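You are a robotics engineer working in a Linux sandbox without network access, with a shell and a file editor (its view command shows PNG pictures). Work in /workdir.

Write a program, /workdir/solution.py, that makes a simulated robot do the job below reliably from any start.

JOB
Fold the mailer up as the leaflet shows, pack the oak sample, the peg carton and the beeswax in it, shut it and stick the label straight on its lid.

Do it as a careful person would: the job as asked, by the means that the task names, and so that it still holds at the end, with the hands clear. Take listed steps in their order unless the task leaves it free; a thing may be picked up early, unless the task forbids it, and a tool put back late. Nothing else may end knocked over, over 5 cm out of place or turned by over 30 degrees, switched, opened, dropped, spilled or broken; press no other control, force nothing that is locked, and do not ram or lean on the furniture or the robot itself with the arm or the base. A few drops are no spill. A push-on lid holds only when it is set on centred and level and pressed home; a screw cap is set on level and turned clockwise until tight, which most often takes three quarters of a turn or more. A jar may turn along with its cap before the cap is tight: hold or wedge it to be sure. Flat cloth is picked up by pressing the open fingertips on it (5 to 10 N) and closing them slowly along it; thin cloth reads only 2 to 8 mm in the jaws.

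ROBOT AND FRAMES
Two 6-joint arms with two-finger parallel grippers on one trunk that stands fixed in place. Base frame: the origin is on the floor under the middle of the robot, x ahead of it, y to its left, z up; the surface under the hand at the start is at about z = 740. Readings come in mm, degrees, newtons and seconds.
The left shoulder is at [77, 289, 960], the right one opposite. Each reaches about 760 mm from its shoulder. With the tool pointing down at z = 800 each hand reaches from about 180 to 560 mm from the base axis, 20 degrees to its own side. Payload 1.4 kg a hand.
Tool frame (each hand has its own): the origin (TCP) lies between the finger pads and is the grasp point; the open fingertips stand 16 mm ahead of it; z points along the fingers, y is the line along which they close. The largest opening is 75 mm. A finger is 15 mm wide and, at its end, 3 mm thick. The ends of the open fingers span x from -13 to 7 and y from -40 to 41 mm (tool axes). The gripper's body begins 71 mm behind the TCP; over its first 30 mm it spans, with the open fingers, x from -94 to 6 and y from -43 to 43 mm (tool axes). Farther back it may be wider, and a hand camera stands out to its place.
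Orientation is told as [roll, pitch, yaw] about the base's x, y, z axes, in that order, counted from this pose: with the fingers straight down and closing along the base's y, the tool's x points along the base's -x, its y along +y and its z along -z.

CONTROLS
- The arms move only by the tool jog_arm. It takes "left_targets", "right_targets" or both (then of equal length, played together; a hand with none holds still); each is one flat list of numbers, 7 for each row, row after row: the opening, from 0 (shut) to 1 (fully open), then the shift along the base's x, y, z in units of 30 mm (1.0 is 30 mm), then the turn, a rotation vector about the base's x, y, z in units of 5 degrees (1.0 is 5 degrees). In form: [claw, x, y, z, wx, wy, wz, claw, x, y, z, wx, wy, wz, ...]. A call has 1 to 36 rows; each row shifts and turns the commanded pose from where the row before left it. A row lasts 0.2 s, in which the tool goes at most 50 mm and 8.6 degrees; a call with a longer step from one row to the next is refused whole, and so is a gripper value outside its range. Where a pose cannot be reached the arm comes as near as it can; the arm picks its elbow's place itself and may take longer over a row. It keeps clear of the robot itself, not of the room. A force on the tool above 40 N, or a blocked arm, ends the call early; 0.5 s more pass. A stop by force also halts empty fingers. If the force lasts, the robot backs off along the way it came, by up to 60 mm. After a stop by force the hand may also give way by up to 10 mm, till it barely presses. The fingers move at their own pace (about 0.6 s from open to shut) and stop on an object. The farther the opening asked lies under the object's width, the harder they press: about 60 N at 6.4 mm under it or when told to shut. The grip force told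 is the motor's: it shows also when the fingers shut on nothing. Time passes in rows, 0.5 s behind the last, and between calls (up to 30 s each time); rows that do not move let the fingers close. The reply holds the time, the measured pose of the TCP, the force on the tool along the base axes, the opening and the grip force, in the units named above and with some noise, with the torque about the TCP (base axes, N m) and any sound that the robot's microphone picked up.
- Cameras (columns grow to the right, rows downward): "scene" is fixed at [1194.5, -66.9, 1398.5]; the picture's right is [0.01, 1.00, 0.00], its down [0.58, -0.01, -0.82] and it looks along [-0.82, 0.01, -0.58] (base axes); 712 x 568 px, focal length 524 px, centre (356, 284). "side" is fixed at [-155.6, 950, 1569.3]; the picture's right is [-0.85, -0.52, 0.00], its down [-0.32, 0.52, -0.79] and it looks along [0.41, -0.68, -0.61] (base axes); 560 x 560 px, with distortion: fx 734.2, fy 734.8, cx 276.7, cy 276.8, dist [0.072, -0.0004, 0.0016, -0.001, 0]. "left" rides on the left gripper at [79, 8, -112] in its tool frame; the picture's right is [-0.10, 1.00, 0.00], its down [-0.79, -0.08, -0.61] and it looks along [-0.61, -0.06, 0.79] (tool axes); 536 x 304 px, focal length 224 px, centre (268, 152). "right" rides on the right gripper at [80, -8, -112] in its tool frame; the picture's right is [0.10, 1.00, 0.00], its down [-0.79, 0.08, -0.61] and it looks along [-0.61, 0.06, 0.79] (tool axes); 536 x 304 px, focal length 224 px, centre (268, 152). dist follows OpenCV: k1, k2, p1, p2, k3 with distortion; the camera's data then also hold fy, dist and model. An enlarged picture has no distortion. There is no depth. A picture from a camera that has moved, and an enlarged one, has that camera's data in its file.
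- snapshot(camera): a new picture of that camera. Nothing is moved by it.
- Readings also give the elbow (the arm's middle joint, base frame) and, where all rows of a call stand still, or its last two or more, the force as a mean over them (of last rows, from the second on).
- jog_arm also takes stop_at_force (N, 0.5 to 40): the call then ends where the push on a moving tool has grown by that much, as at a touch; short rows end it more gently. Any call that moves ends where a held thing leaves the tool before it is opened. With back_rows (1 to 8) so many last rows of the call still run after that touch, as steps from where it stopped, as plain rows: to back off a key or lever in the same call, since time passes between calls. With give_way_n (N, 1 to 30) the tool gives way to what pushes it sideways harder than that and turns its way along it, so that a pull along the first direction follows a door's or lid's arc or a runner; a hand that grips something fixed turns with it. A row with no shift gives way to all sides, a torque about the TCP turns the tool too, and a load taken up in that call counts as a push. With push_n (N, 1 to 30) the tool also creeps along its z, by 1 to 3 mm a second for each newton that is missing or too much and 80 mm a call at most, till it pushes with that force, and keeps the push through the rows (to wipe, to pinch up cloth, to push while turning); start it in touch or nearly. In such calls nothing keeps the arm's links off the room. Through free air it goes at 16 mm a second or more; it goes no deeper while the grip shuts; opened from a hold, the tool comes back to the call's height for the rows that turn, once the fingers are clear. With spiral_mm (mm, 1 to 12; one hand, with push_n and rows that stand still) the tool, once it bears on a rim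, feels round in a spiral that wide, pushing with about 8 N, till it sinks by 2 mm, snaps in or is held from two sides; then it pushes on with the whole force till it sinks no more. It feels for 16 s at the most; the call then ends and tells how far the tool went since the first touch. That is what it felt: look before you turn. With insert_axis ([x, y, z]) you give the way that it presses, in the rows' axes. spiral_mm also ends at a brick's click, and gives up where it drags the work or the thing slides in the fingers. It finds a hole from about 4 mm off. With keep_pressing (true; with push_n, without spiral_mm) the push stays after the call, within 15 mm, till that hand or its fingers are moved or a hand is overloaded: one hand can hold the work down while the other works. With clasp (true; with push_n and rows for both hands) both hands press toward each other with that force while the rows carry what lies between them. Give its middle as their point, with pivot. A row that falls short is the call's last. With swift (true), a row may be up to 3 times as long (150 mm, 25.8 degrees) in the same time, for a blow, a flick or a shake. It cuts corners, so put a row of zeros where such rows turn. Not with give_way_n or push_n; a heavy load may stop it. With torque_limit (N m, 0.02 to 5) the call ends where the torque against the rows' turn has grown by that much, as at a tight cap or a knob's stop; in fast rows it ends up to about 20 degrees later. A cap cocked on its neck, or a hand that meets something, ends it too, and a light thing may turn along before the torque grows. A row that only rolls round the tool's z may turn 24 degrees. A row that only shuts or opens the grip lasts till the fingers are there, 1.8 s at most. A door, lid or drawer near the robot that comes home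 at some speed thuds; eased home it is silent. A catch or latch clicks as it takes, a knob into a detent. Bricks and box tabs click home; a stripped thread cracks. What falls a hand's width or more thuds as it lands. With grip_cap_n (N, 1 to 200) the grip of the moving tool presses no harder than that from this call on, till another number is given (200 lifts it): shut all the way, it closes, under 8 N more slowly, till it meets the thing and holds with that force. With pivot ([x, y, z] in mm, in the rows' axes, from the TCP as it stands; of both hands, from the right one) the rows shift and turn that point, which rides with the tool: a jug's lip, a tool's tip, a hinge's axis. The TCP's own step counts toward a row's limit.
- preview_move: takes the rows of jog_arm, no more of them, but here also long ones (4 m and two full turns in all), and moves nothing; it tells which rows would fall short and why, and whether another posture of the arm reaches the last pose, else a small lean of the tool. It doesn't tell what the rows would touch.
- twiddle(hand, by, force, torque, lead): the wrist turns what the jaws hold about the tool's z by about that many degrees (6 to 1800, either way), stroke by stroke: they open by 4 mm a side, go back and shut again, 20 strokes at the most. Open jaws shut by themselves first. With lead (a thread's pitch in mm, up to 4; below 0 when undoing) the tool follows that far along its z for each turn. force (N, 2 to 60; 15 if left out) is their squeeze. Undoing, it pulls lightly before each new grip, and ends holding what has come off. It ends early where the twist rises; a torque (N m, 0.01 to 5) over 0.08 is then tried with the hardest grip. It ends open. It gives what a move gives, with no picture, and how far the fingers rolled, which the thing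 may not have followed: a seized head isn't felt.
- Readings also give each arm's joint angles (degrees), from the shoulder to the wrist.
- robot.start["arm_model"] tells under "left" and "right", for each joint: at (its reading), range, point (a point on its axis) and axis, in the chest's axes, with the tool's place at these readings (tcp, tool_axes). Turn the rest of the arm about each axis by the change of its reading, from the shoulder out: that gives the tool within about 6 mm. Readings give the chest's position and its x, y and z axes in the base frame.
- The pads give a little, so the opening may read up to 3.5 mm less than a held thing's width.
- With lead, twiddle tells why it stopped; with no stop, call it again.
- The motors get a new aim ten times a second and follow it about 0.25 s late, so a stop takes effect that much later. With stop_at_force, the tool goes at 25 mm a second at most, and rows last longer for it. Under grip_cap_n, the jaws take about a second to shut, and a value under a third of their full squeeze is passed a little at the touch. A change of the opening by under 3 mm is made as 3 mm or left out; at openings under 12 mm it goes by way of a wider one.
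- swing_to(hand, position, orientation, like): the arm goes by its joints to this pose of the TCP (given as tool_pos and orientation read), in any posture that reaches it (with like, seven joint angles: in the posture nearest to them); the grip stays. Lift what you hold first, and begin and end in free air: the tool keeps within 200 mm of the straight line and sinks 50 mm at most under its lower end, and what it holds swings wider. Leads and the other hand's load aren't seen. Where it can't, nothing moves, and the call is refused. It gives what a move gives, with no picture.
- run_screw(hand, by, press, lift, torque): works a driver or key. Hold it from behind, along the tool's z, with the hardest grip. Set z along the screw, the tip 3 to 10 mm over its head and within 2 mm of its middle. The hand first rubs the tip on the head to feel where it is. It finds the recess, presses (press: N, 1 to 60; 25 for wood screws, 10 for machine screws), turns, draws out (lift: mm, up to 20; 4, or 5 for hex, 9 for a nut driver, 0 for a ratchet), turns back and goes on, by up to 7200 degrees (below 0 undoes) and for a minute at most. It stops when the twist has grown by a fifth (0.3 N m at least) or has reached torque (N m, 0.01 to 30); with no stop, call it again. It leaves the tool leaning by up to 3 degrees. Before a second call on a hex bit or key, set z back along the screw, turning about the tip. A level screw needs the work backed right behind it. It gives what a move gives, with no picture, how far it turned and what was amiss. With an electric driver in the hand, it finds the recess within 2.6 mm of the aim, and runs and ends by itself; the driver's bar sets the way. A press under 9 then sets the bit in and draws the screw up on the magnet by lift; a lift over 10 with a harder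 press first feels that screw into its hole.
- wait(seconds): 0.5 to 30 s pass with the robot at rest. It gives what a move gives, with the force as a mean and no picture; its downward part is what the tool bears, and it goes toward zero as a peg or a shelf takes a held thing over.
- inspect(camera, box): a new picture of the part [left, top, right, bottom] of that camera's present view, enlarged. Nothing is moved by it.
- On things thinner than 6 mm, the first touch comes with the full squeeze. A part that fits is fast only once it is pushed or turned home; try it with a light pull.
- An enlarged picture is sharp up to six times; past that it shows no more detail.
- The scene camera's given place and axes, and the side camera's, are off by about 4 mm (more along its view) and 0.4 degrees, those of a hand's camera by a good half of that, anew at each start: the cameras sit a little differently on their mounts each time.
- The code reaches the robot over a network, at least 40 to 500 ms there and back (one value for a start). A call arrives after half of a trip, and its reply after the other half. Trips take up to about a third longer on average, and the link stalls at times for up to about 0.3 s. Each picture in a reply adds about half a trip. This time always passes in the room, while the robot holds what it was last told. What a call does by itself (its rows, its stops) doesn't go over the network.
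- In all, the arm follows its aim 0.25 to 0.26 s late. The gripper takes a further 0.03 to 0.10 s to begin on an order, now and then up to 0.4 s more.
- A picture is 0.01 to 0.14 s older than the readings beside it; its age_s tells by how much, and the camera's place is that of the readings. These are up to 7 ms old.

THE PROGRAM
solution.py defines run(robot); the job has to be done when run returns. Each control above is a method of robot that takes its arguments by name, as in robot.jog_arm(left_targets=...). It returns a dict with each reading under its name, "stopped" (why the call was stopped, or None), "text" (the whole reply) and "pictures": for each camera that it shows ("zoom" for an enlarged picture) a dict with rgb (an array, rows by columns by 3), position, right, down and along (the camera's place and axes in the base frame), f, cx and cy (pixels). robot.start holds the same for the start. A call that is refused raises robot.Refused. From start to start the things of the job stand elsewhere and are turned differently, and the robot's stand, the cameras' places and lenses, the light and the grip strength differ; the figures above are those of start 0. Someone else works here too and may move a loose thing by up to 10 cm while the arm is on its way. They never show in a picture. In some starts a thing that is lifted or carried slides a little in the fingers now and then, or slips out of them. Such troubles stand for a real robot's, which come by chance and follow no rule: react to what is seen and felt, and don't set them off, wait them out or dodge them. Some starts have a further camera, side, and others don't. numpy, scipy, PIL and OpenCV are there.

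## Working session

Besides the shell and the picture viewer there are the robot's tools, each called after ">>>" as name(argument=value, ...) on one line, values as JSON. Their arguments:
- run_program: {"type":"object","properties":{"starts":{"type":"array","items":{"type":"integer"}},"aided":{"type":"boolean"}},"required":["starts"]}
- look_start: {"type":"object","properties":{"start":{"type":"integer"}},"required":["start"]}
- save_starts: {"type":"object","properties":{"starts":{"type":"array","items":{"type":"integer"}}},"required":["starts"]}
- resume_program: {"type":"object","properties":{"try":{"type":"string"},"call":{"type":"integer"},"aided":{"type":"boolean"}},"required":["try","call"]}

Start 0 reads:
clock: 0.0
left_tool_pos: [316.6, 115.3, 955.9]
left_orientation: [0.1, -1.0, -0.1]
left_contact_force: [-0.5, 0.3, 0.0]
left_wrist_torque: [-0.03, 0.0, 0.01]
left_width: 75.0
left_grip_force: 0.1
left_joint angles: [31.8, 17.1, 0.0, 90.2, 72.0, 90.6, 31.7]
left_elbow: [143.2, 248.0, 1212.0]
right_tool_pos: [340.5, -198.0, 955.9]
right_orientation: [0.7, -0.1, 0.0]
right_contact_force: [-0.5, -0.8, -0.8]
right_wrist_torque: [0.03, 0.0, 0.0]
right_width: 75.0
right_grip_force: 0.0
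right_joint angles: [17.2, 14.8, 0.0, 93.2, 71.6, 89.4, 17.1]
right_elbow: [143.2, -274.1, 1214.9]
chest position: [-0.0, 0.0, 960.1]
chest axes: [[1.0, -0.0004, 0.0], [0.0004, 1.0, 0.0], [0.0, 0.0, 1.0]]
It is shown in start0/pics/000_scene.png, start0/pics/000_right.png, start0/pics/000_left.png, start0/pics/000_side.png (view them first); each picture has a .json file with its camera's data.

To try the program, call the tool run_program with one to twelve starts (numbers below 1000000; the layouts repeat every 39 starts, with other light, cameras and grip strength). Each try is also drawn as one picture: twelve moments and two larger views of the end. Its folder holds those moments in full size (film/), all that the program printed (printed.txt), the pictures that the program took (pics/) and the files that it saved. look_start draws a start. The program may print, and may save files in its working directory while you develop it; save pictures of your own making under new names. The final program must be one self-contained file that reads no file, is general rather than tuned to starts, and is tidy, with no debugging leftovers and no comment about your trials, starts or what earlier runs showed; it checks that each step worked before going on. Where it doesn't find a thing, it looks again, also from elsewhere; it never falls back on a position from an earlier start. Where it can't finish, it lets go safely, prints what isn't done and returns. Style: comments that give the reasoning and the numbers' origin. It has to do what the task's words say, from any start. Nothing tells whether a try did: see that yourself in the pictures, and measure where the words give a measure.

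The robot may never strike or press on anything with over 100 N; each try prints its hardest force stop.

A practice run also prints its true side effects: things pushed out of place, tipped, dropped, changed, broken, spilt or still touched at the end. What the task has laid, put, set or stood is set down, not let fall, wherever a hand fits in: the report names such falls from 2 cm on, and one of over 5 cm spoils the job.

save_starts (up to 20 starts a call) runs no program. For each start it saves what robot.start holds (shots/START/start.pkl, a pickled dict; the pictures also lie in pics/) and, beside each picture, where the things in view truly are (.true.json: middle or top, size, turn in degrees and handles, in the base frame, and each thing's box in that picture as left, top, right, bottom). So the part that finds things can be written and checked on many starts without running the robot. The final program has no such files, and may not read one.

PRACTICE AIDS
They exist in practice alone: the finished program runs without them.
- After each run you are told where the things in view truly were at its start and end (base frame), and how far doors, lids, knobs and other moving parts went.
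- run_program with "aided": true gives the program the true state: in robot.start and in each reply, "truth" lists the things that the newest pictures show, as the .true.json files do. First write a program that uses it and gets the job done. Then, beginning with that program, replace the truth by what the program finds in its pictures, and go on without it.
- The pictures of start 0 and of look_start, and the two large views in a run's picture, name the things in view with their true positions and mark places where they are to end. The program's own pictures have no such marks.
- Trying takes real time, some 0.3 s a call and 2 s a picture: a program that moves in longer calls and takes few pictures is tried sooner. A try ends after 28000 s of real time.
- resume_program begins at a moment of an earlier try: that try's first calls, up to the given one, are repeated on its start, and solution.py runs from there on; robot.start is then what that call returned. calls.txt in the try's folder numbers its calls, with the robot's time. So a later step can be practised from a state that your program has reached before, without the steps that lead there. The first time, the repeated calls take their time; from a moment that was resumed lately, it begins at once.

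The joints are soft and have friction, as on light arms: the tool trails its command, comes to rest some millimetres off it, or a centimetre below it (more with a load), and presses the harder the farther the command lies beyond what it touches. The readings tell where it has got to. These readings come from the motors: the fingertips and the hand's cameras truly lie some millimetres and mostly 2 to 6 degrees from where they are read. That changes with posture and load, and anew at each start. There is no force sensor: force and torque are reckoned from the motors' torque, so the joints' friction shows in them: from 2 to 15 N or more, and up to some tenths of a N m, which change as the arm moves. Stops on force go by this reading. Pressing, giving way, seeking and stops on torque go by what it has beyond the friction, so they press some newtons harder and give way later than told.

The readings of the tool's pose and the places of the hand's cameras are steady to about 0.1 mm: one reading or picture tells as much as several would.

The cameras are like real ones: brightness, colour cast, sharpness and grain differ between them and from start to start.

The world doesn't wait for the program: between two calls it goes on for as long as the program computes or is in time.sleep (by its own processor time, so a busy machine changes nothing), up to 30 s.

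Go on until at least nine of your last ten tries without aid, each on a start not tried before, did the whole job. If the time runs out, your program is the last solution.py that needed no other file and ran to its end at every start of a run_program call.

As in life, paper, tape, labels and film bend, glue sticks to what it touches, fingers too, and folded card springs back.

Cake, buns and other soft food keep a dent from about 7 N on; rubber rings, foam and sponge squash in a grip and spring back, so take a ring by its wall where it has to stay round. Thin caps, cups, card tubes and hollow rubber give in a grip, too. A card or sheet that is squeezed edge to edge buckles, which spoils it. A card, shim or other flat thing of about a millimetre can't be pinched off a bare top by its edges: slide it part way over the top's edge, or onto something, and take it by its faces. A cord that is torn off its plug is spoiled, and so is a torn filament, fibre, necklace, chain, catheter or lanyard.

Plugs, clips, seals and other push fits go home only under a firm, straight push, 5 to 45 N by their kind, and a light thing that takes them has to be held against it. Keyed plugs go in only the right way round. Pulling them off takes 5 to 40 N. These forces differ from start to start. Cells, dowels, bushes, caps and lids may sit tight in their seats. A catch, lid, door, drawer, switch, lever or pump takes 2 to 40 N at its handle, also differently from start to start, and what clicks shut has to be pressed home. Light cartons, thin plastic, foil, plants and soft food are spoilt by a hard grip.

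```bash
cd /workdir; ls -laR . | head -60; cat start0/pics/*.json; nproc; free -g; python3 -V; pip list 2>/dev/null | head -50
```

```text
.:
total 16
drwxr-xr-x  4 agent agent 4096 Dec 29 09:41 .
drwxr-xr-x 22 root  root  4096 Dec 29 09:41 ..
drwxr-xr-x  2 agent agent 4096 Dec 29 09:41 pics
drwxr-xr-x  3 agent agent 4096 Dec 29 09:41 start0

./pics:
total 8
drwxr-xr-x 2 agent agent 4096 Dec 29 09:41 .
drwxr-xr-x 4 agent agent 4096 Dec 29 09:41 ..

./start0:
total 12
drwxr-xr-x 3 agent agent 4096 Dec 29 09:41 .
drwxr-xr-x 4 agent agent 4096 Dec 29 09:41 ..
drwxr-xr-x 2 agent agent 4096 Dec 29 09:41 pics

./start0/pics:
total 1372
drwxr-xr-x 2 agent agent   4096 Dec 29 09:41 .
drwxr-xr-x 3 agent agent   4096 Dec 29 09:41 ..
-rw-r--r-- 1 agent agent    196 Jan  1  1970 000_left.json
-rw-r--r-- 1 agent agent 202003 Jan  1  1970 000_left.png
-rw-r--r-- 1 agent agent    196 Jan  1  1970 000_right.json
-rw-r--r-- 1 agent agent 248253 Jan  1  1970 000_right.png
-rw-r--r-- 1 agent agent    194 Jan  1  1970 000_scene.json
-rw-r--r-- 1 agent agent 505122 Jan  1  1970 000_scene.png
-rw-r--r-- 1 agent agent    274 Jan  1  1970 000_side.json
-rw-r--r-- 1 agent agent 413704 Jan  1  1970 000_side.png
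{"position": [234.9, 123.5, 1065.9], "right": [0.1001, 0.995, 0.0027], "down": [0.7768, -0.0798, 0.6248], "along": [0.6218, -0.0604, -0.7808], "f": 223.6, "cx": 268.0, "cy": 152.0, "age_s": 0.128}{"position": [261.8, -206.9, 1067.1], "right": [-0.098, 0.9951, 0.0105], "down": [0.7857, 0.0709, 0.6146], "along": [0.6109, 0.0685, -0.7888], "f": 223.6, "cx": 268.0, "cy": 152.0, "age_s": 0.117}{"position": [1194.5, -66.9, 1398.5], "right": [0.0104, 0.9999, 0.0], "down": [0.5765, -0.006, -0.8171], "along": [-0.817, 0.0085, -0.5765], "f": 523.5, "cx": 356.0, "cy": 284.0, "age_s": 0.127}{"position": [-155.6, 950.0, 1569.3], "right": [-0.8541, -0.5201, 0.0], "down": [-0.3169, 0.5204, -0.793], "along": [0.4124, -0.6773, -0.6092], "f": 734.2, "cx": 276.7, "cy": 276.8, "fy": 734.8, "dist": [0.072, -0.0004, 0.0016, -0.001, 0], "model": "radial", "age_s": 0.119}2
               total        used        free      shared  buff/cache   available
Mem:               3           0           3           0           0           3
Swap:              0           0           0
Python 3.13.15
```

View /workdir/start0/pics/000_scene.png

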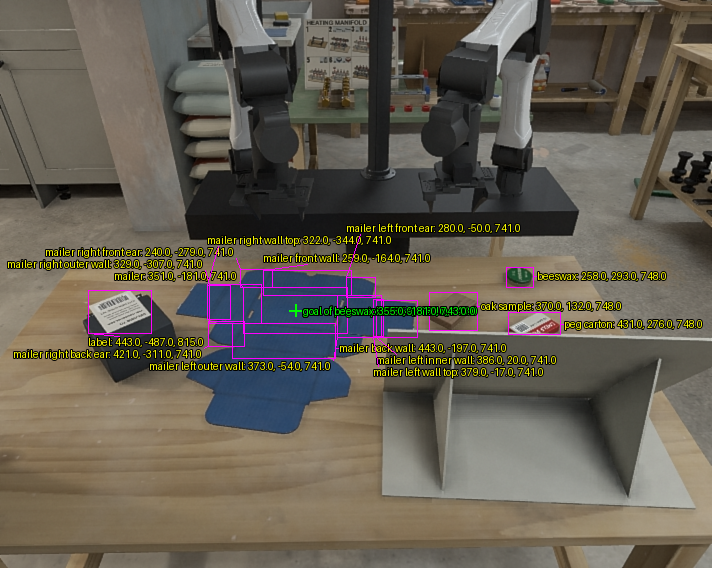

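View /workdir/start0/pics/000_side.png

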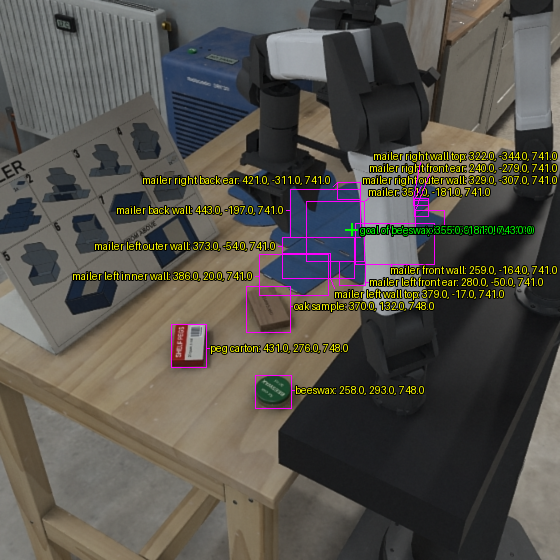

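View /workdir/start0/pics/000_left.png

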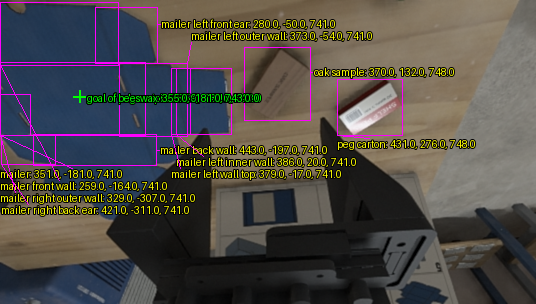

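View /workdir/start0/pics/000_right.png

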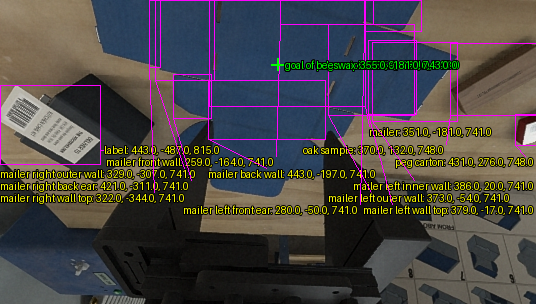

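>>> save_starts(starts=[0,1,2,3,4,5,6,7,8,9,10,11,12,13,14,15,16,17,18,19])

```text
shots/0: start.pkl, pics/000_scene.true.json, pics/000_right.true.json, pics/000_left.true.json, pics/000_side.true.json
shots/1: start.pkl, pics/000_scene.true.json, pics/000_right.true.json, pics/000_left.true.json, pics/000_side.true.json
shots/2: start.pkl, pics/000_scene.true.json, pics/000_right.true.json, pics/000_left.true.json, pics/000_side.true.json
shots/3: start.pkl, pics/000_scene.true.json, pics/000_right.true.json, pics/000_left.true.json, pics/000_side.true.json
shots/4: start.pkl, pics/000_scene.true.json, pics/000_right.true.json, pics/000_left.true.json, pics/000_side.true.json
shots/5: start.pkl, pics/000_scene.true.json, pics/000_right.true.json, pics/000_left.true.json, pics/000_side.true.json
shots/6: start.pkl, pics/000_scene.true.json, pics/000_right.true.json, pics/000_left.true.json, pics/000_side.true.json
shots/7: start.pkl, pics/000_scene.true.json, pics/000_right.true.json, pics/000_left.true.json, pics/000_side.true.json
shots/8: start.pkl, pics/000_scene.true.json, pics/000_right.true.json, pics/000_left.true.json, pics/000_side.true.json
shots/9: start.pkl, pics/000_scene.true.json, pics/000_right.true.json, pics/000_left.true.json, pics/000_side.true.json
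shots/10: start.pkl, pics/000_scene.true.json, pics/000_right.true.json, pics/000_left.true.json, pics/000_side.true.json
shots/11: start.pkl, pics/000_scene.true.json, pics/000_right.true.json, pics/000_left.true.json, pics/000_side.true.json
shots/12: start.pkl, pics/000_scene.true.json, pics/000_right.true.json, pics/000_left.true.json, pics/000_side.true.json
shots/13: start.pkl, pics/000_scene.true.json, pics/000_right.true.json, pics/000_left.true.json, pics/000_side.true.json
shots/14: start.pkl, pics/000_scene.true.json, pics/000_right.true.json, pics/000_left.true.json, pics/000_side.true.json
shots/15: start.pkl, pics/000_scene.true.json, pics/000_right.true.json, pics/000_left.true.json, pics/000_side.true.json
shots/16: start.pkl, pics/000_scene.true.json, pics/000_right.true.json, pics/000_left.true.json, pics/000_side.true.json
shots/17: start.pkl, pics/000_scene.true.json, pics/000_right.true.json, pics/000_left.true.json, pics/000_side.true.json
shots/18: start.pkl, pics/000_scene.true.json, pics/000_right.true.json, pics/000_left.true.json, pics/000_side.true.json
shots/19: start.pkl, pics/000_scene.true.json, pics/000_right.true.json, pics/000_left.true.json, pics/000_side.true.json
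```

```bash
cd /workdir; python3 -c "
import numpy, scipy, PIL, cv2; print(numpy.__version__, scipy.__version__, PIL.__version__, cv2.__version__)
try:
  import matplotlib; print(matplotlib.__version__)
except Exception as e: print(e)
"; ls shots shots/0 shots/0/pics; cat shots/0/pics/*scene*.true.json
```

```text
2.3.5 1.16.1 12.3.0 4.12.0
No module named 'matplotlib'
shots:
0
1
10
11
12
13
14
15
16
17
18
19
2
3
4
5
6
7
8
9

shots/0:
pics
start.pkl

shots/0/pics:
000_left.json
000_left.png
000_left.true.json
000_right.json
000_right.png
000_right.true.json
000_scene.json
000_scene.png
000_scene.true.json
000_side.json
000_side.png
000_side.true.json
{"time_s": 0.0, "things": [{"name": "mailer", "centre": [351.0, -181.0, 741.0], "size": [186.0, 118.0, 3.0], "yaw": -100.0, "tilt": 0, "foot_top_z": [740.0, 743.0], "box": [243, 287, 347, 333]}, {"name": "oak sample", "centre": [370.0, 132.0, 748.0], "size": [95.0, 52.0, 16.0], "yaw": -42.0, "tilt": 0, "foot_top_z": [740.0, 756.0], "box": [429, 292, 477, 330]}, {"name": "mailer inside", "top": [355.0, -181.0, 743.0], "size": [142.0, 91.0], "yaw": -100.0}, {"name": "peg carton", "centre": [431.0, 276.0, 748.0], "size": [85.0, 50.0, 16.0], "yaw": -57.0, "tilt": 0, "foot_top_z": [740.0, 756.0], "box": [508, 312, 560, 334]}, {"name": "beeswax", "centre": [258.0, 293.0, 748.0], "size": [54.0, 54.0, 17.0], "yaw": -12.0, "tilt": 0, "foot_top_z": [740.0, 757.0], "box": [506, 267, 533, 287]}, {"name": "label", "centre": [443.0, -487.0, 815.0], "size": [76.0, 100.0, 0.0], "yaw": -50.0, "tilt": 0, "foot_top_z": [814.0, 816.0], "box": [88, 290, 151, 333]}, {"name": "mailer front wall", "centre": [259.0, -164.0, 741.0], "moves": "turns", "axis": [0.17, 0.98, 0.0], "pivot": [293.0, -170.0, 741.0], "now": 0.0, "shut_open": [90.0, 0.0], "box":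 [263, 270, 351, 295]}, {"name": "mailer back wall", "centre": [443.0, -197.0, 741.0], "moves": "turns", "axis": [-0.17, -0.98, 0.0], "pivot": [409.0, -191.0, 741.0], "now": -0.0, "shut_open": [90.0, 0.0], "box": [232, 323, 335, 358]}, {"name": "mailer right outer wall", "centre": [329.0, -307.0, 741.0], "moves": "turns", "axis": [-0.98, 0.17, 0.0], "pivot": [335.0, -272.0, 741.0], "now": -0.0, "shut_open": [90.0, 0.0], "box": [209, 284, 261, 323]}, {"name": "mailer left inner wall", "centre": [386.0, 20.0, 741.0], "handles": [[390.0, 45.0, 741.0]], "moves": "turns", "axis": [0.98, -0.17, 0.0], "pivot": [380.0, -14.0, 741.0], "now": 0.0, "shut_open": [90.0, 0.0], "box": [376, 300, 417, 337]}, {"name": "mailer right front ear", "centre": [240.0, -279.0, 741.0], "handles": [[240.0, -300.0, 741.0]], "moves": "turns", "axis": [-0.98, 0.17, 0.0], "pivot": [242.0, -253.0, 741.0], "now": -0.0, "shut_open": [90.0, 0.0], "box": [240, 269, 272, 287]}, {"name": "mailer right back ear", "centre": [421.0, -311.0, 741.0], "handles": [[414.0, -331.0, 741.0]], "moves": "turns", "axis": [-0.98, 0.17, 0.0], "pivot": [428.0, -285.0, 741.0], "now": 0.0, "shut_open": [90.0, 0.0], "box": [208, 321, 244, 346]}, {"name": "mailer left outer wall", "centre": [373.0, -54.0, 741.0], "moves": "turns", "axis": [0.98, -0.17, 0.0], "pivot": [367.0, -89.0, 741.0], "now": -0.0, "shut_open": [90.0, 0.0], "box": [337, 295, 381, 337]}, {"name": "mailer left wall top", "centre": [379.0, -17.0, 741.0], "moves": "turns", "axis": [0.98, -0.17, 0.0], "pivot": [379.0, -21.0, 741.0], "now": 0.0, "shut_open": [90.0, 0.0], "box": [373, 299, 383, 336]}, {"name": "mailer right wall top", "centre": [322.0, -344.0, 741.0], "moves": "turns", "axis": [-0.98, 0.17, 0.0], "pivot": [323.0, -340.0, 741.0], "now": 0.0, "shut_open":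 [90.0, 0.0], "box": [207, 285, 230, 319]}, {"name": "mailer left front ear", "centre": [280.0, -50.0, 741.0], "handles": [[287.0, -30.0, 741.0]], "moves": "turns", "axis": [0.98, -0.17, 0.0], "pivot": [273.0, -76.0, 741.0], "now": -0.0, "shut_open": [90.0, 0.0], "box": [346, 277, 375, 297]}]}
```

>>> save_starts(starts=[20,21,22,23,24,25,26,27,28,29,30,31,32,33,34,35,36,37,38])

```text
shots/20: start.pkl, pics/000_scene.true.json, pics/000_right.true.json, pics/000_left.true.json, pics/000_side.true.json
shots/21: start.pkl, pics/000_scene.true.json, pics/000_right.true.json, pics/000_left.true.json, pics/000_side.true.json
shots/22: start.pkl, pics/000_scene.true.json, pics/000_right.true.json, pics/000_left.true.json, pics/000_side.true.json
shots/23: start.pkl, pics/000_scene.true.json, pics/000_right.true.json, pics/000_left.true.json, pics/000_side.true.json
shots/24: start.pkl, pics/000_scene.true.json, pics/000_right.true.json, pics/000_left.true.json, pics/000_side.true.json
shots/25: start.pkl, pics/000_scene.true.json, pics/000_right.true.json, pics/000_left.true.json, pics/000_side.true.json
shots/26: start.pkl, pics/000_scene.true.json, pics/000_right.true.json, pics/000_left.true.json, pics/000_side.true.json
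shots/27: start.pkl, pics/000_scene.true.json, pics/000_right.true.json, pics/000_left.true.json, pics/000_side.true.json
shots/28: start.pkl, pics/000_scene.true.json, pics/000_right.true.json, pics/000_left.true.json, pics/000_side.true.json
shots/29: start.pkl, pics/000_scene.true.json, pics/000_right.true.json, pics/000_left.true.json, pics/000_side.true.json
shots/30: start.pkl, pics/000_scene.true.json, pics/000_right.true.json, pics/000_left.true.json, pics/000_side.true.json
shots/31: start.pkl, pics/000_scene.true.json, pics/000_right.true.json, pics/000_left.true.json, pics/000_side.true.json
shots/32: start.pkl, pics/000_scene.true.json, pics/000_right.true.json, pics/000_left.true.json, pics/000_side.true.json
shots/33: start.pkl, pics/000_scene.true.json, pics/000_right.true.json, pics/000_left.true.json, pics/000_side.true.json
shots/34: start.pkl, pics/000_scene.true.json, pics/000_right.true.json, pics/000_left.true.json, pics/000_side.true.json
shots/35: start.pkl, pics/000_scene.true.json, pics/000_right.true.json, pics/000_left.true.json, pics/000_side.true.json
shots/36: start.pkl, pics/000_scene.true.json, pics/000_right.true.json, pics/000_left.true.json, pics/000_side.true.json
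shots/37: start.pkl, pics/000_scene.true.json, pics/000_right.true.json, pics/000_left.true.json, pics/000_side.true.json
shots/38: start.pkl, pics/000_scene.true.json, pics/000_right.true.json, pics/000_left.true.json, pics/000_side.true.json
```

```bash
cd /workdir; python3 -c "
import pickle, json
s=pickle.load(open('shots/0/start.pkl','rb'))
for k,v in s.items():
    if k!='pictures': print(k, ':', v)
print({k:list(v.keys()) for k,v in s['pictures'].items()})
"
python3 - <<'E'
import json,glob
for i in range(39):
    d={}
    for f in glob.glob(f'/workdir/shots/{i}/pics/*.true.json'):
        for t in json.load(open(f))['things']:
            d[t['name']]=t
    print(i, len(glob.glob(f'/workdir/shots/{i}/pics/*.true.json')), end=' ')
    for n in ['mailer','label','oak sample','peg carton','beeswax']:
        t=d.get(n)
        if t: print(n[:3], [int(x) for x in t['centre']], [int(x) for x in t['size']], int(t['yaw']), end=' | ')
    print([n for n in d if not n.startswith('mailer') and n not in ['label','oak sample','peg carton','beeswax']])
E
```

```text
stopped : None
text : clock: 0.0
left_tool_pos: [316.6, 115.3, 955.9]
left_orientation: [0.1, -1.0, -0.1]
left_contact_force: [-0.5, 0.3, 0.0]
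left_wrist_torque: [-0.03, 0.0, 0.01]
left_width: 75.0
left_grip_force: 0.1
left_joint angles: [31.8, 17.1, 0.0, 90.2, 72.0, 90.6, 31.7]
left_elbow: [143.2, 248.0, 1212.0]
right_tool_pos: [340.5, -198.0, 955.9]
right_orientation: [0.7, -0.1, 0.0]
right_contact_force: [-0.5, -0.8, -0.8]
right_wrist_torque: [0.03, 0.0, 0.0]
right_width: 75.0
right_grip_force: 0.0
right_joint angles: [17.2, 14.8, 0.0, 93.2, 71.6, 89.4, 17.1]
right_elbow: [143.2, -274.1, 1214.9]
chest position: [-0.0, 0.0, 960.1]
chest axes: [[1.0, -0.0004, 0.0], [0.0004, 1.0, 0.0], [0.0, 0.0, 1.0]]
clock : 0.0
left_tool_pos : [316.6, 115.3, 955.9]
left_orientation : [0.1, -1.0, -0.1]
left_contact_force : [-0.5, 0.3, 0.0]
left_wrist_torque : [-0.03, 0.0, 0.01]
left_width : 75.0
left_grip_force : 0.1
left_joint angles : [31.8, 17.1, 0.0, 90.2, 72.0, 90.6, 31.7]
left_elbow : [143.2, 248.0, 1212.0]
right_tool_pos : [340.5, -198.0, 955.9]
right_orientation : [0.7, -0.1, 0.0]
right_contact_force : [-0.5, -0.8, -0.8]
right_wrist_torque : [0.03, 0.0, 0.0]
right_width : 75.0
right_grip_force : 0.0
right_joint angles : [17.2, 14.8, 0.0, 93.2, 71.6, 89.4, 17.1]
right_elbow : [143.2, -274.1, 1214.9]
chest position : [-0.0, 0.0, 960.1]
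chest axes : [[1.0, -0.0004, 0.0], [0.0004, 1.0, 0.0], [0.0, 0.0, 1.0]]
arm_model : {'left': {'at': [31.82, 17.11, 0.0, 90.15, 71.96, 90.58, 31.71], 'range': [[-148.0, 173.0], [-88.0, 118.0], [0.0, 0.0], [2.0, 175.0], [-88.0, 88.0], [2.0, 178.0], [-118.0, 118.0]], 'point': [[60.0, 300.0, -40.9], [77.0, 289.4, 0.0], [77.0, 289.4, 0.0], [143.0, 248.5, 252.3], [356.9, 115.7, 236.9], [391.3, 94.4, 163.4], [358.4, 115.3, 127.6]], 'axis': [[0.0, 0.0, -1.0], [0.5273, 0.8497, 0.0], [0.0, 0.0, 0.0], [0.5273, 0.8497, 0.0], [0.5273, 0.8497, 0.0], [0.8496, -0.5273, 0.0135], [-0.0169, -0.0015, 0.9999]], 'slides': [False, False, False, False, False, False, False], 'tcp': [316.6, 115.6, -4.1], 'tool_axes': [[-0.9999, 0.002, -0.0169], [0.002, 1.0, 0.0016], [0.0169, 0.0015, -0.9999]]}, 'right': {'at': [17.2, 14.82, 0.0, 93.24, 71.62, 89.42, 17.15], 'range': [[-148.0, 173.0], [-88.0, 118.0], [0.0, 0.0], [2.0, 175.0], [-88.0, 88.0], [2.0, 178.0], [-118.0, 118.0]], 'point': [[60.0, -300.0, -40.9], [79.1, -294.1, 0.0], [79.1, -294.1, 0.0], [143.6, -274.1, 255.2], [383.9, -199.7, 236.3], [422.0, -187.9, 162.6], [384.4, -199.2, 127.0]], 'axis': [[0.0, 0.0, 1.0], [-0.2958, 0.9553, 0.0], [0.0, 0.0, 0.0], [-0.2958, 0.9553, 0.0], [-0.2958, 0.9553, 0.0], [-0.9552, -0.2958, -0.0057], [0.0024, 0.0114, -0.9999]], 'slides': [False, False, False, False, False, False, False], 'tcp': [340.7, -197.7, -4.1], 'tool_axes': [[-1.0, -0.001, -0.0024], [-0.0011, 0.9999, 0.0114], [0.0024, 0.0114, -0.9999]]}}
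{'scene': ['position', 'right', 'down', 'along', 'f', 'cx', 'cy', 'age_s', 'rgb'], 'right': ['position', 'right', 'down', 'along', 'f', 'cx', 'cy', 'age_s', 'rgb'], 'left': ['position', 'right', 'down', 'along', 'f', 'cx', 'cy', 'age_s', 'rgb'], 'side': ['position', 'right', 'down', 'along', 'f', 'cx', 'cy', 'fy', 'dist', 'model', 'age_s', 'rgb']}
0 4 mai [351, -181, 741] [186, 118, 3] -100 | lab [443, -487, 815] [76, 100, 0] -50 | oak [370, 132, 748] [95, 52, 16] -42 | peg [431, 276, 748] [85, 50, 16] -57 | bee [258, 293, 748] [54, 54, 17] -12 | []
1 4 mai [437, 38, 741] [186, 118, 3] -90 | lab [360, -294, 815] [76, 100, 0] -118 | oak [615, 257, 748] [95, 52, 16] -134 | peg [537, 432, 748] [85, 50, 16] 128 | bee [336, 284, 748] [54, 54, 17] 161 | ['label feeder']
2 4 mai [402, -41, 741] [186, 118, 3] -139 | lab [471, -411, 815] [76, 100, 0] -67 | oak [377, 330, 748] [95, 52, 16] 68 | peg [558, 217, 748] [85, 50, 16] -108 | bee [327, 172, 748] [54, 54, 17] -91 | []
3 4 mai [456, -129, 741] [186, 118, 3] -101 | lab [242, -312, 815] [76, 100, 0] -65 | oak [451, 205, 748] [95, 52, 16] 13 | peg [233, 109, 748] [85, 50, 16] -146 | bee [276, -62, 748] [54, 54, 17] -104 | ['label feeder']
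4 4 mai [412, -100, 741] [186, 118, 3] -81 | lab [318, -481, 815] [76, 100, 0] -75 | oak [504, 176, 748] [95, 52, 16] -1 | peg [463, 306, 748] [85, 50, 16] -84 | bee [292, 222, 748] [54, 54, 17] -53 | []
5 4 mai [271, 93, 741] [186, 118, 3] -94 | lab [397, -247, 815] [76, 100, 0] -119 | oak [461, 371, 748] [95, 52, 16] -39 | peg [351, 403, 748] [85, 50, 16] -92 | bee [337, 497, 748] [54, 54, 17] -69 | []
6 4 mai [274, -94, 741] [186, 118, 3] -88 | lab [486, -346, 815] [76, 100, 0] -91 | oak [466, 149, 748] [95, 52, 16] -97 | peg [361, 220, 748] [85, 50, 16] 70 | bee [255, 235, 748] [54, 54, 17] 60 | []
7 4 mai [366, -20, 741] [186, 118, 3] -87 | lab [393, -336, 815] [76, 100, 0] -83 | oak [531, 375, 748] [95, 52, 16] -112 | peg [423, 370, 748] [85, 50, 16] -75 | bee [318, 352, 748] [54, 54, 17] 148 | []
8 4 mai [326, 70, 741] [186, 118, 3] -84 | lab [351, -332, 815] [76, 100, 0] -105 | oak [426, 302, 748] [95, 52, 16] 86 | peg [569, 365, 748] [85, 50, 16] 141 | bee [396, 436, 748] [54, 54, 17] 162 | []
9 4 mai [403, 6, 741] [186, 118, 3] -109 | lab [500, -325, 815] [76, 100, 0] -85 | oak [360, 247, 748] [95, 52, 16] 64 | peg [572, 336, 748] [85, 50, 16] 71 | bee [589, 137, 748] [54, 54, 17] -68 | []
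10 4 mai [374, -68, 741] [186, 118, 3] -106 | lab [481, -500, 815] [76, 100, 0] -68 | oak [582, 151, 748] [95, 52, 16] -108 | peg [432, 296, 748] [85, 50, 16] -166 | bee [310, 185, 748] [54, 54, 17] 161 | ['label feeder']
11 4 mai [263, 101, 741] [186, 118, 3] -96 | lab [419, -313, 815] [76, 100, 0] -119 | oak [515, 300, 748] [95, 52, 16] -84 | peg [315, 410, 748] [85, 50, 16] 17 | bee [427, 307, 748] [54, 54, 17] -133 | []
12 4 mai [261, -35, 741] [186, 118, 3] -93 | lab [379, -460, 815] [76, 100, 0] -84 | oak [339, 271, 748] [95, 52, 16] 152 | peg [481, 137, 748] [85, 50, 16] 4 | bee [463, 258, 748] [54, 54, 17] 60 | []
13 4 mai [428, -89, 741] [186, 118, 3] -120 | lab [386, -508, 815] [76, 100, 0] -81 | oak [493, 318, 748] [95, 52, 16] 53 | peg [447, 157, 748] [85, 50, 16] -123 | bee [322, 268, 748] [54, 54, 17] 103 | []
14 4 mai [433, 96, 741] [186, 118, 3] -151 | lab [488, -312, 815] [76, 100, 0] -98 | oak [646, 362, 748] [95, 52, 16] 124 | peg [445, 480, 748] [85, 50, 16] 18 | bee [354, 279, 748] [54, 54, 17] 148 | []
15 4 mai [338, -95, 741] [186, 118, 3] -109 | lab [460, -405, 815] [76, 100, 0] -112 | oak [497, 258, 748] [95, 52, 16] -14 | peg [363, 281, 748] [85, 50, 16] 0 | bee [386, 187, 748] [54, 54, 17] -5 | []
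16 4 mai [424, -99, 741] [186, 118, 3] -89 | lab [284, -401, 815] [76, 100, 0] -88 | oak [545, 312, 748] [95, 52, 16] -171 | peg [301, 313, 748] [85, 50, 16] -142 | bee [489, 189, 748] [54, 54, 17] -122 | []
17 4 mai [422, 64, 741] [186, 118, 3] -92 | lab [576, -281, 815] [76, 100, 0] -121 | oak [657, 313, 748] [95, 52, 16] -9 | peg [612, 409, 748] [85, 50, 16] 5 | bee [412, 384, 748] [54, 54, 17] -107 | []
18 4 mai [303, -104, 741] [186, 118, 3] -81 | lab [515, -392, 815] [76, 100, 0] -53 | oak [477, 263, 748] [95, 52, 16] 165 | peg [382, 158, 748] [85, 50, 16] -77 | bee [487, 172, 748] [54, 54, 17] 69 | []
19 4 mai [357, 22, 741] [186, 118, 3] -91 | lab [553, -295, 815] [76, 100, 0] -82 | oak [588, 232, 748] [95, 52, 16] -49 | peg [557, 414, 748] [85, 50, 16] -111 | bee [407, 340, 748] [54, 54, 17] -162 | []
20 4 mai [511, -18, 741] [186, 118, 3] 8 | lab [487, -371, 815] [76, 100, 0] -86 | oak [526, 396, 748] [95, 52, 16] -82 | peg [339, 399, 748] [85, 50, 16] -168 | bee [338, 262, 748] [54, 54, 17] -155 | []
21 4 mai [364, -29, 741] [186, 118, 3] -107 | lab [429, -370, 815] [76, 100, 0] -117 | oak [562, 394, 748] [95, 52, 16] 106 | peg [557, 202, 748] [85, 50, 16] 115 | bee [416, 364, 748] [54, 54, 17] -51 | []
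22 4 mai [420, -109, 741] [186, 118, 3] -68 | lab [598, -356, 815] [76, 100, 0] -127 | oak [579, 243, 748] [95, 52, 16] 108 | peg [527, 339, 748] [85, 50, 16] 176 | bee [416, 220, 748] [54, 54, 17] 131 | []
23 4 mai [463, -32, 741] [186, 118, 3] -33 | lab [328, -346, 815] [76, 100, 0] -69 | oak [539, 371, 748] [95, 52, 16] -66 | peg [343, 204, 748] [85, 50, 16] 103 | bee [426, 386, 748] [54, 54, 17] -12 | ['label feeder']
24 4 mai [277, -68, 741] [186, 118, 3] -83 | lab [421, -391, 815] [76, 100, 0] -76 | oak [293, 281, 748] [95, 52, 16] 8 | peg [535, 316, 748] [85, 50, 16] -19 | bee [428, 171, 748] [54, 54, 17] -105 | []
25 4 mai [405, -4, 741] [186, 118, 3] -104 | lab [263, -355, 815] [76, 100, 0] -83 | oak [526, 335, 748] [95, 52, 16] -73 | peg [276, 287, 748] [85, 50, 16] -89 | bee [357, 331, 748] [54, 54, 17] -154 | ['label feeder']
26 4 mai [348, -21, 741] [186, 118, 3] -84 | lab [474, -247, 815] [76, 100, 0] -81 | oak [524, 297, 748] [95, 52, 16] -127 | peg [390, 302, 748] [85, 50, 16] -164 | bee [256, 285, 748] [54, 54, 17] 32 | []
27 4 mai [291, 48, 741] [186, 118, 3] -113 | lab [378, -246, 815] [76, 100, 0] -99 | oak [350, 464, 748] [95, 52, 16] -171 | peg [472, 260, 748] [85, 50, 16] 117 | bee [307, 375, 748] [54, 54, 17] 157 | []
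28 4 mai [347, 0, 741] [186, 118, 3] -96 | lab [475, -380, 815] [76, 100, 0] -98 | oak [306, 309, 748] [95, 52, 16] 99 | peg [489, 365, 748] [85, 50, 16] 147 | bee [277, 187, 748] [54, 54, 17] -63 | []
29 4 mai [325, -38, 741] [186, 118, 3] -94 | lab [257, -419, 815] [76, 100, 0] -114 | oak [384, 273, 748] [95, 52, 16] 105 | peg [279, 333, 748] [85, 50, 16] 91 | bee [206, 231, 748] [54, 54, 17] -158 | []
30 4 mai [274, 74, 741] [186, 118, 3] -98 | lab [418, -251, 815] [76, 100, 0] -119 | oak [531, 344, 748] [95, 52, 16] 32 | peg [364, 389, 748] [85, 50, 16] 76 | bee [230, 462, 748] [54, 54, 17] -140 | []
31 4 mai [394, 48, 741] [186, 118, 3] -79 | lab [270, -305, 815] [76, 100, 0] -92 | oak [285, 352, 748] [95, 52, 16] -131 | peg [518, 383, 748] [85, 50, 16] 2 | bee [306, 510, 748] [54, 54, 17] 87 | ['label feeder']
32 4 mai [353, -7, 741] [186, 118, 3] -92 | lab [359, -343, 815] [76, 100, 0] -80 | oak [530, 212, 748] [95, 52, 16] 17 | peg [457, 341, 748] [85, 50, 16] 40 | bee [287, 333, 748] [54, 54, 17] 145 | []
33 4 mai [329, 106, 741] [186, 118, 3] -94 | lab [466, -242, 815] [76, 100, 0] -79 | oak [513, 364, 748] [95, 52, 16] -117 | peg [286, 431, 748] [85, 50, 16] 68 | bee [215, 317, 748] [54, 54, 17] -179 | []
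34 4 mai [366, 63, 741] [186, 118, 3] -76 | lab [344, -378, 815] [76, 100, 0] -82 | oak [540, 313, 748] [95, 52, 16] 170 | peg [464, 442, 748] [85, 50, 16] 104 | bee [366, 399, 748] [54, 54, 17] 145 | []
35 4 mai [443, 48, 741] [186, 118, 3] -108 | lab [555, -363, 815] [76, 100, 0] -58 | oak [484, 499, 748] [95, 52, 16] 148 | peg [634, 257, 748] [85, 50, 16] -2 | bee [370, 279, 748] [54, 54, 17] -134 | []
36 4 mai [357, 104, 741] [186, 118, 3] -159 | lab [294, -345, 815] [76, 100, 0] -94 | oak [445, 355, 748] [95, 52, 16] -67 | peg [272, 295, 748] [85, 50, 16] 155 | bee [405, 465, 748] [54, 54, 17] 132 | []
37 4 mai [343, -45, 741] [186, 118, 3] -116 | lab [269, -366, 815] [76, 100, 0] -113 | oak [519, 358, 748] [95, 52, 16] 151 | peg [386, 349, 748] [85, 50, 16] -138 | bee [224, 333, 748] [54, 54, 17] -176 | []
38 4 mai [430, -116, 741] [186, 118, 3] -97 | lab [490, -469, 815] [76, 100, 0] -96 | oak [581, 258, 748] [95, 52, 16] 1 | peg [638, 141, 748] [85, 50, 16] 34 | bee [433, 278, 748] [54, 54, 17] -47 | []
```

```bash
cd /workdir; mkdir -p tmp; python3 - <<'E'
from PIL import Image
for k in range(0,39,6):
    W=Image.new('RGB',(712*3,400*2))
    for j in range(6):
        if k+j>38: break
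        im=Image.open(f'shots/{k+j}/pics/000_scene.png').crop((0,130,712,530))
        W.paste(im,(712*(j%3),400*(j//3)))
    W.save(f'tmp/sc{k}.png')
E
```

```text
(no output)
```

View /workdir/tmp/sc0.png

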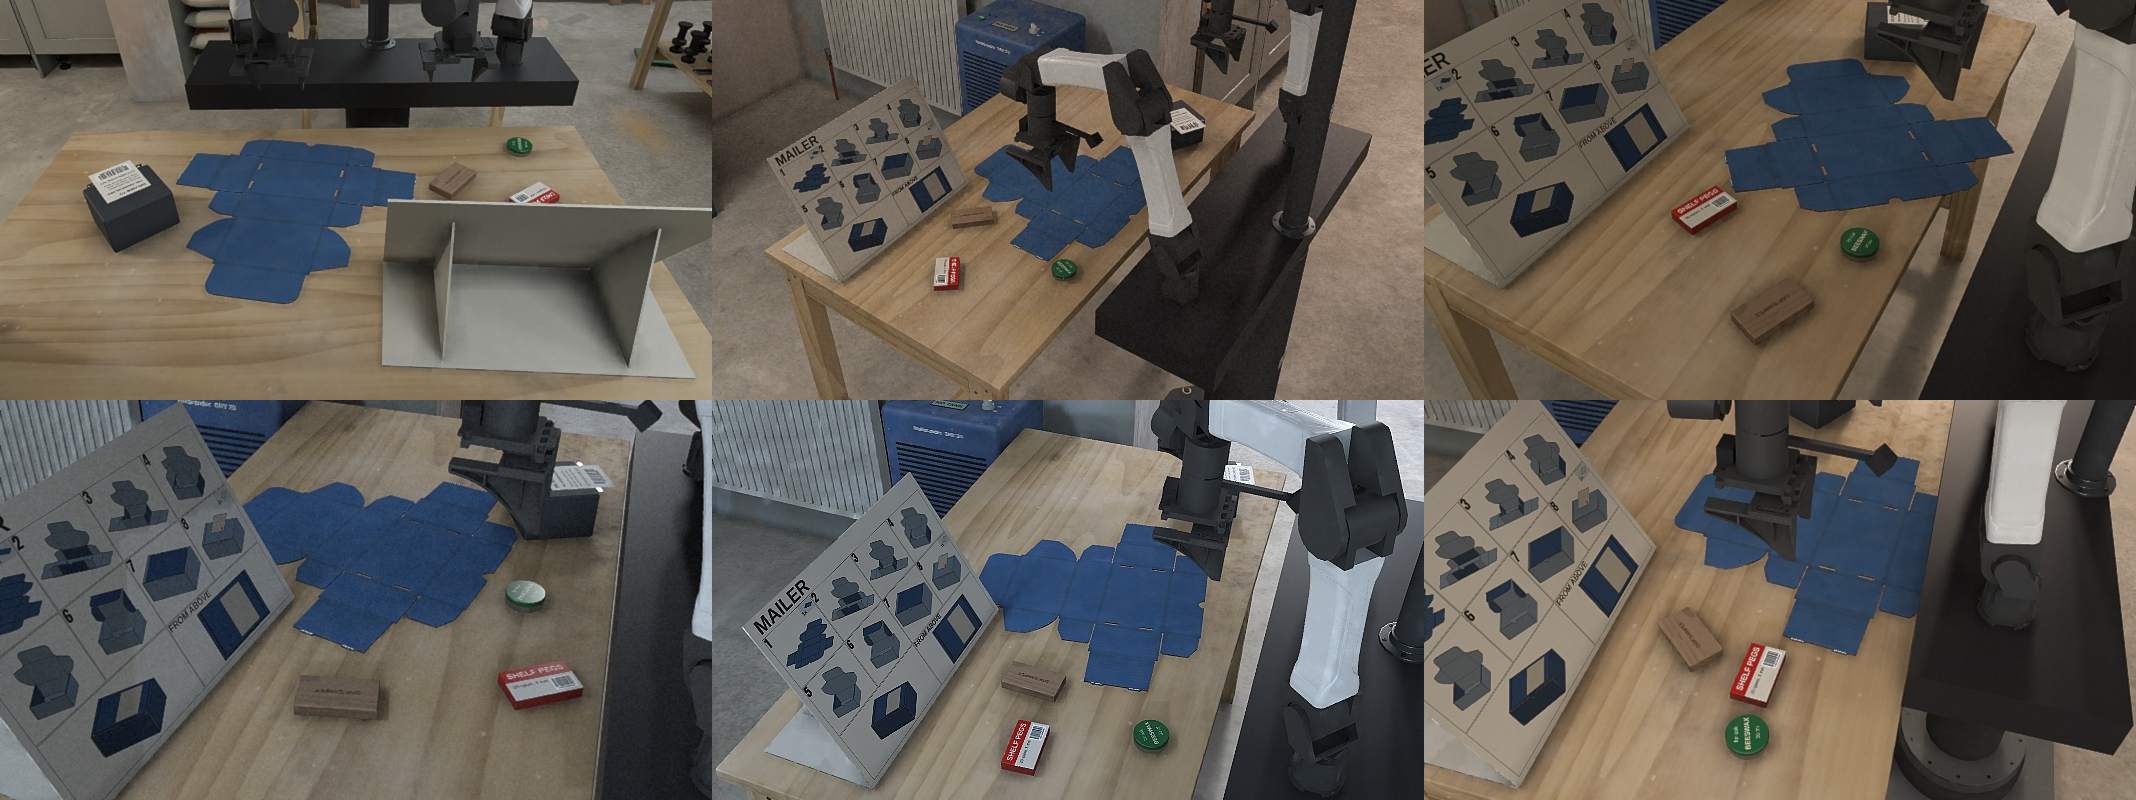

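View /workdir/tmp/sc18.png

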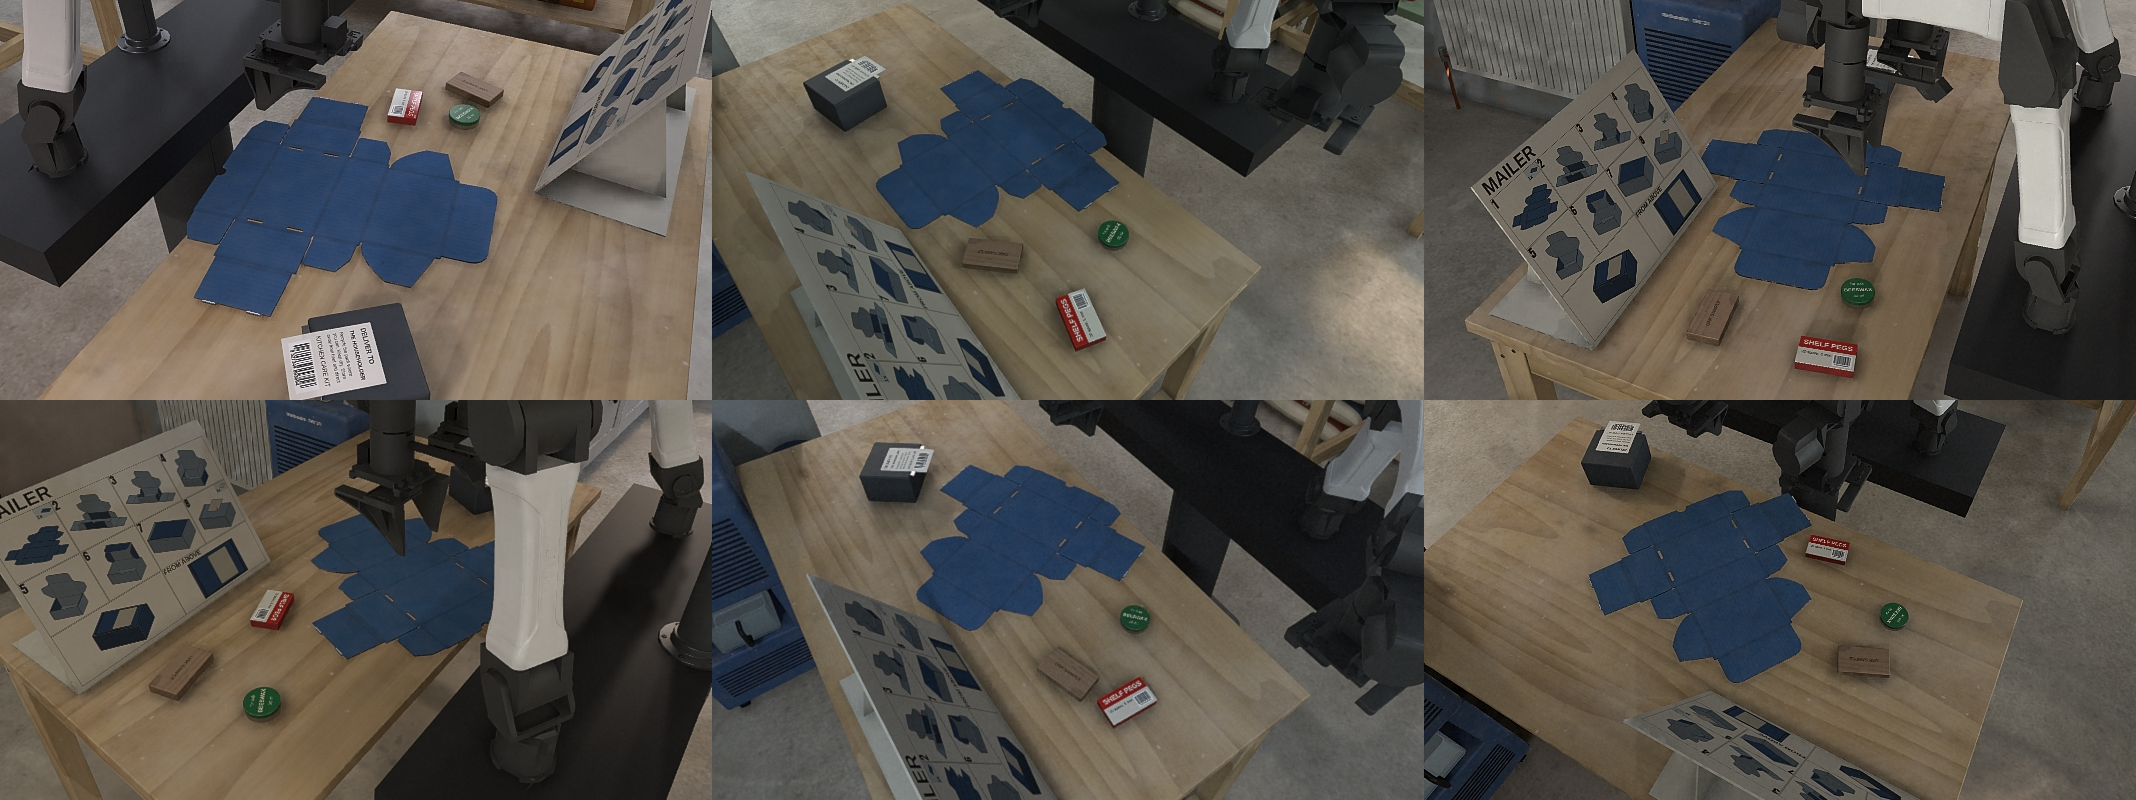

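```bash
cd /workdir; cat > solution.py <<'E'
import numpy as np
from PIL import Image
def run(robot):
    boxes=[(20,280,300,560),(20,320,160,460),(130,260,270,400),(60,400,200,540),(160,340,300,480),(200,260,280,340),(150,285,230,365),(90,320,170,400),(120,365,200,445),(180,335,260,415),(70,400,150,480),(220,300,300,380),(45,350,125,430)]
    boxes+=[(260,230,520,440)]
    for i,b in enumerate(boxes):
        r=robot.inspect(camera='scene',box=list(b))
        p=r['pictures']['zoom']
        print(p['rgb'].shape,{k:v for k,v in p.items() if k!='rgb'})
    print(r['text'])
E
```

```text
(no output)
```

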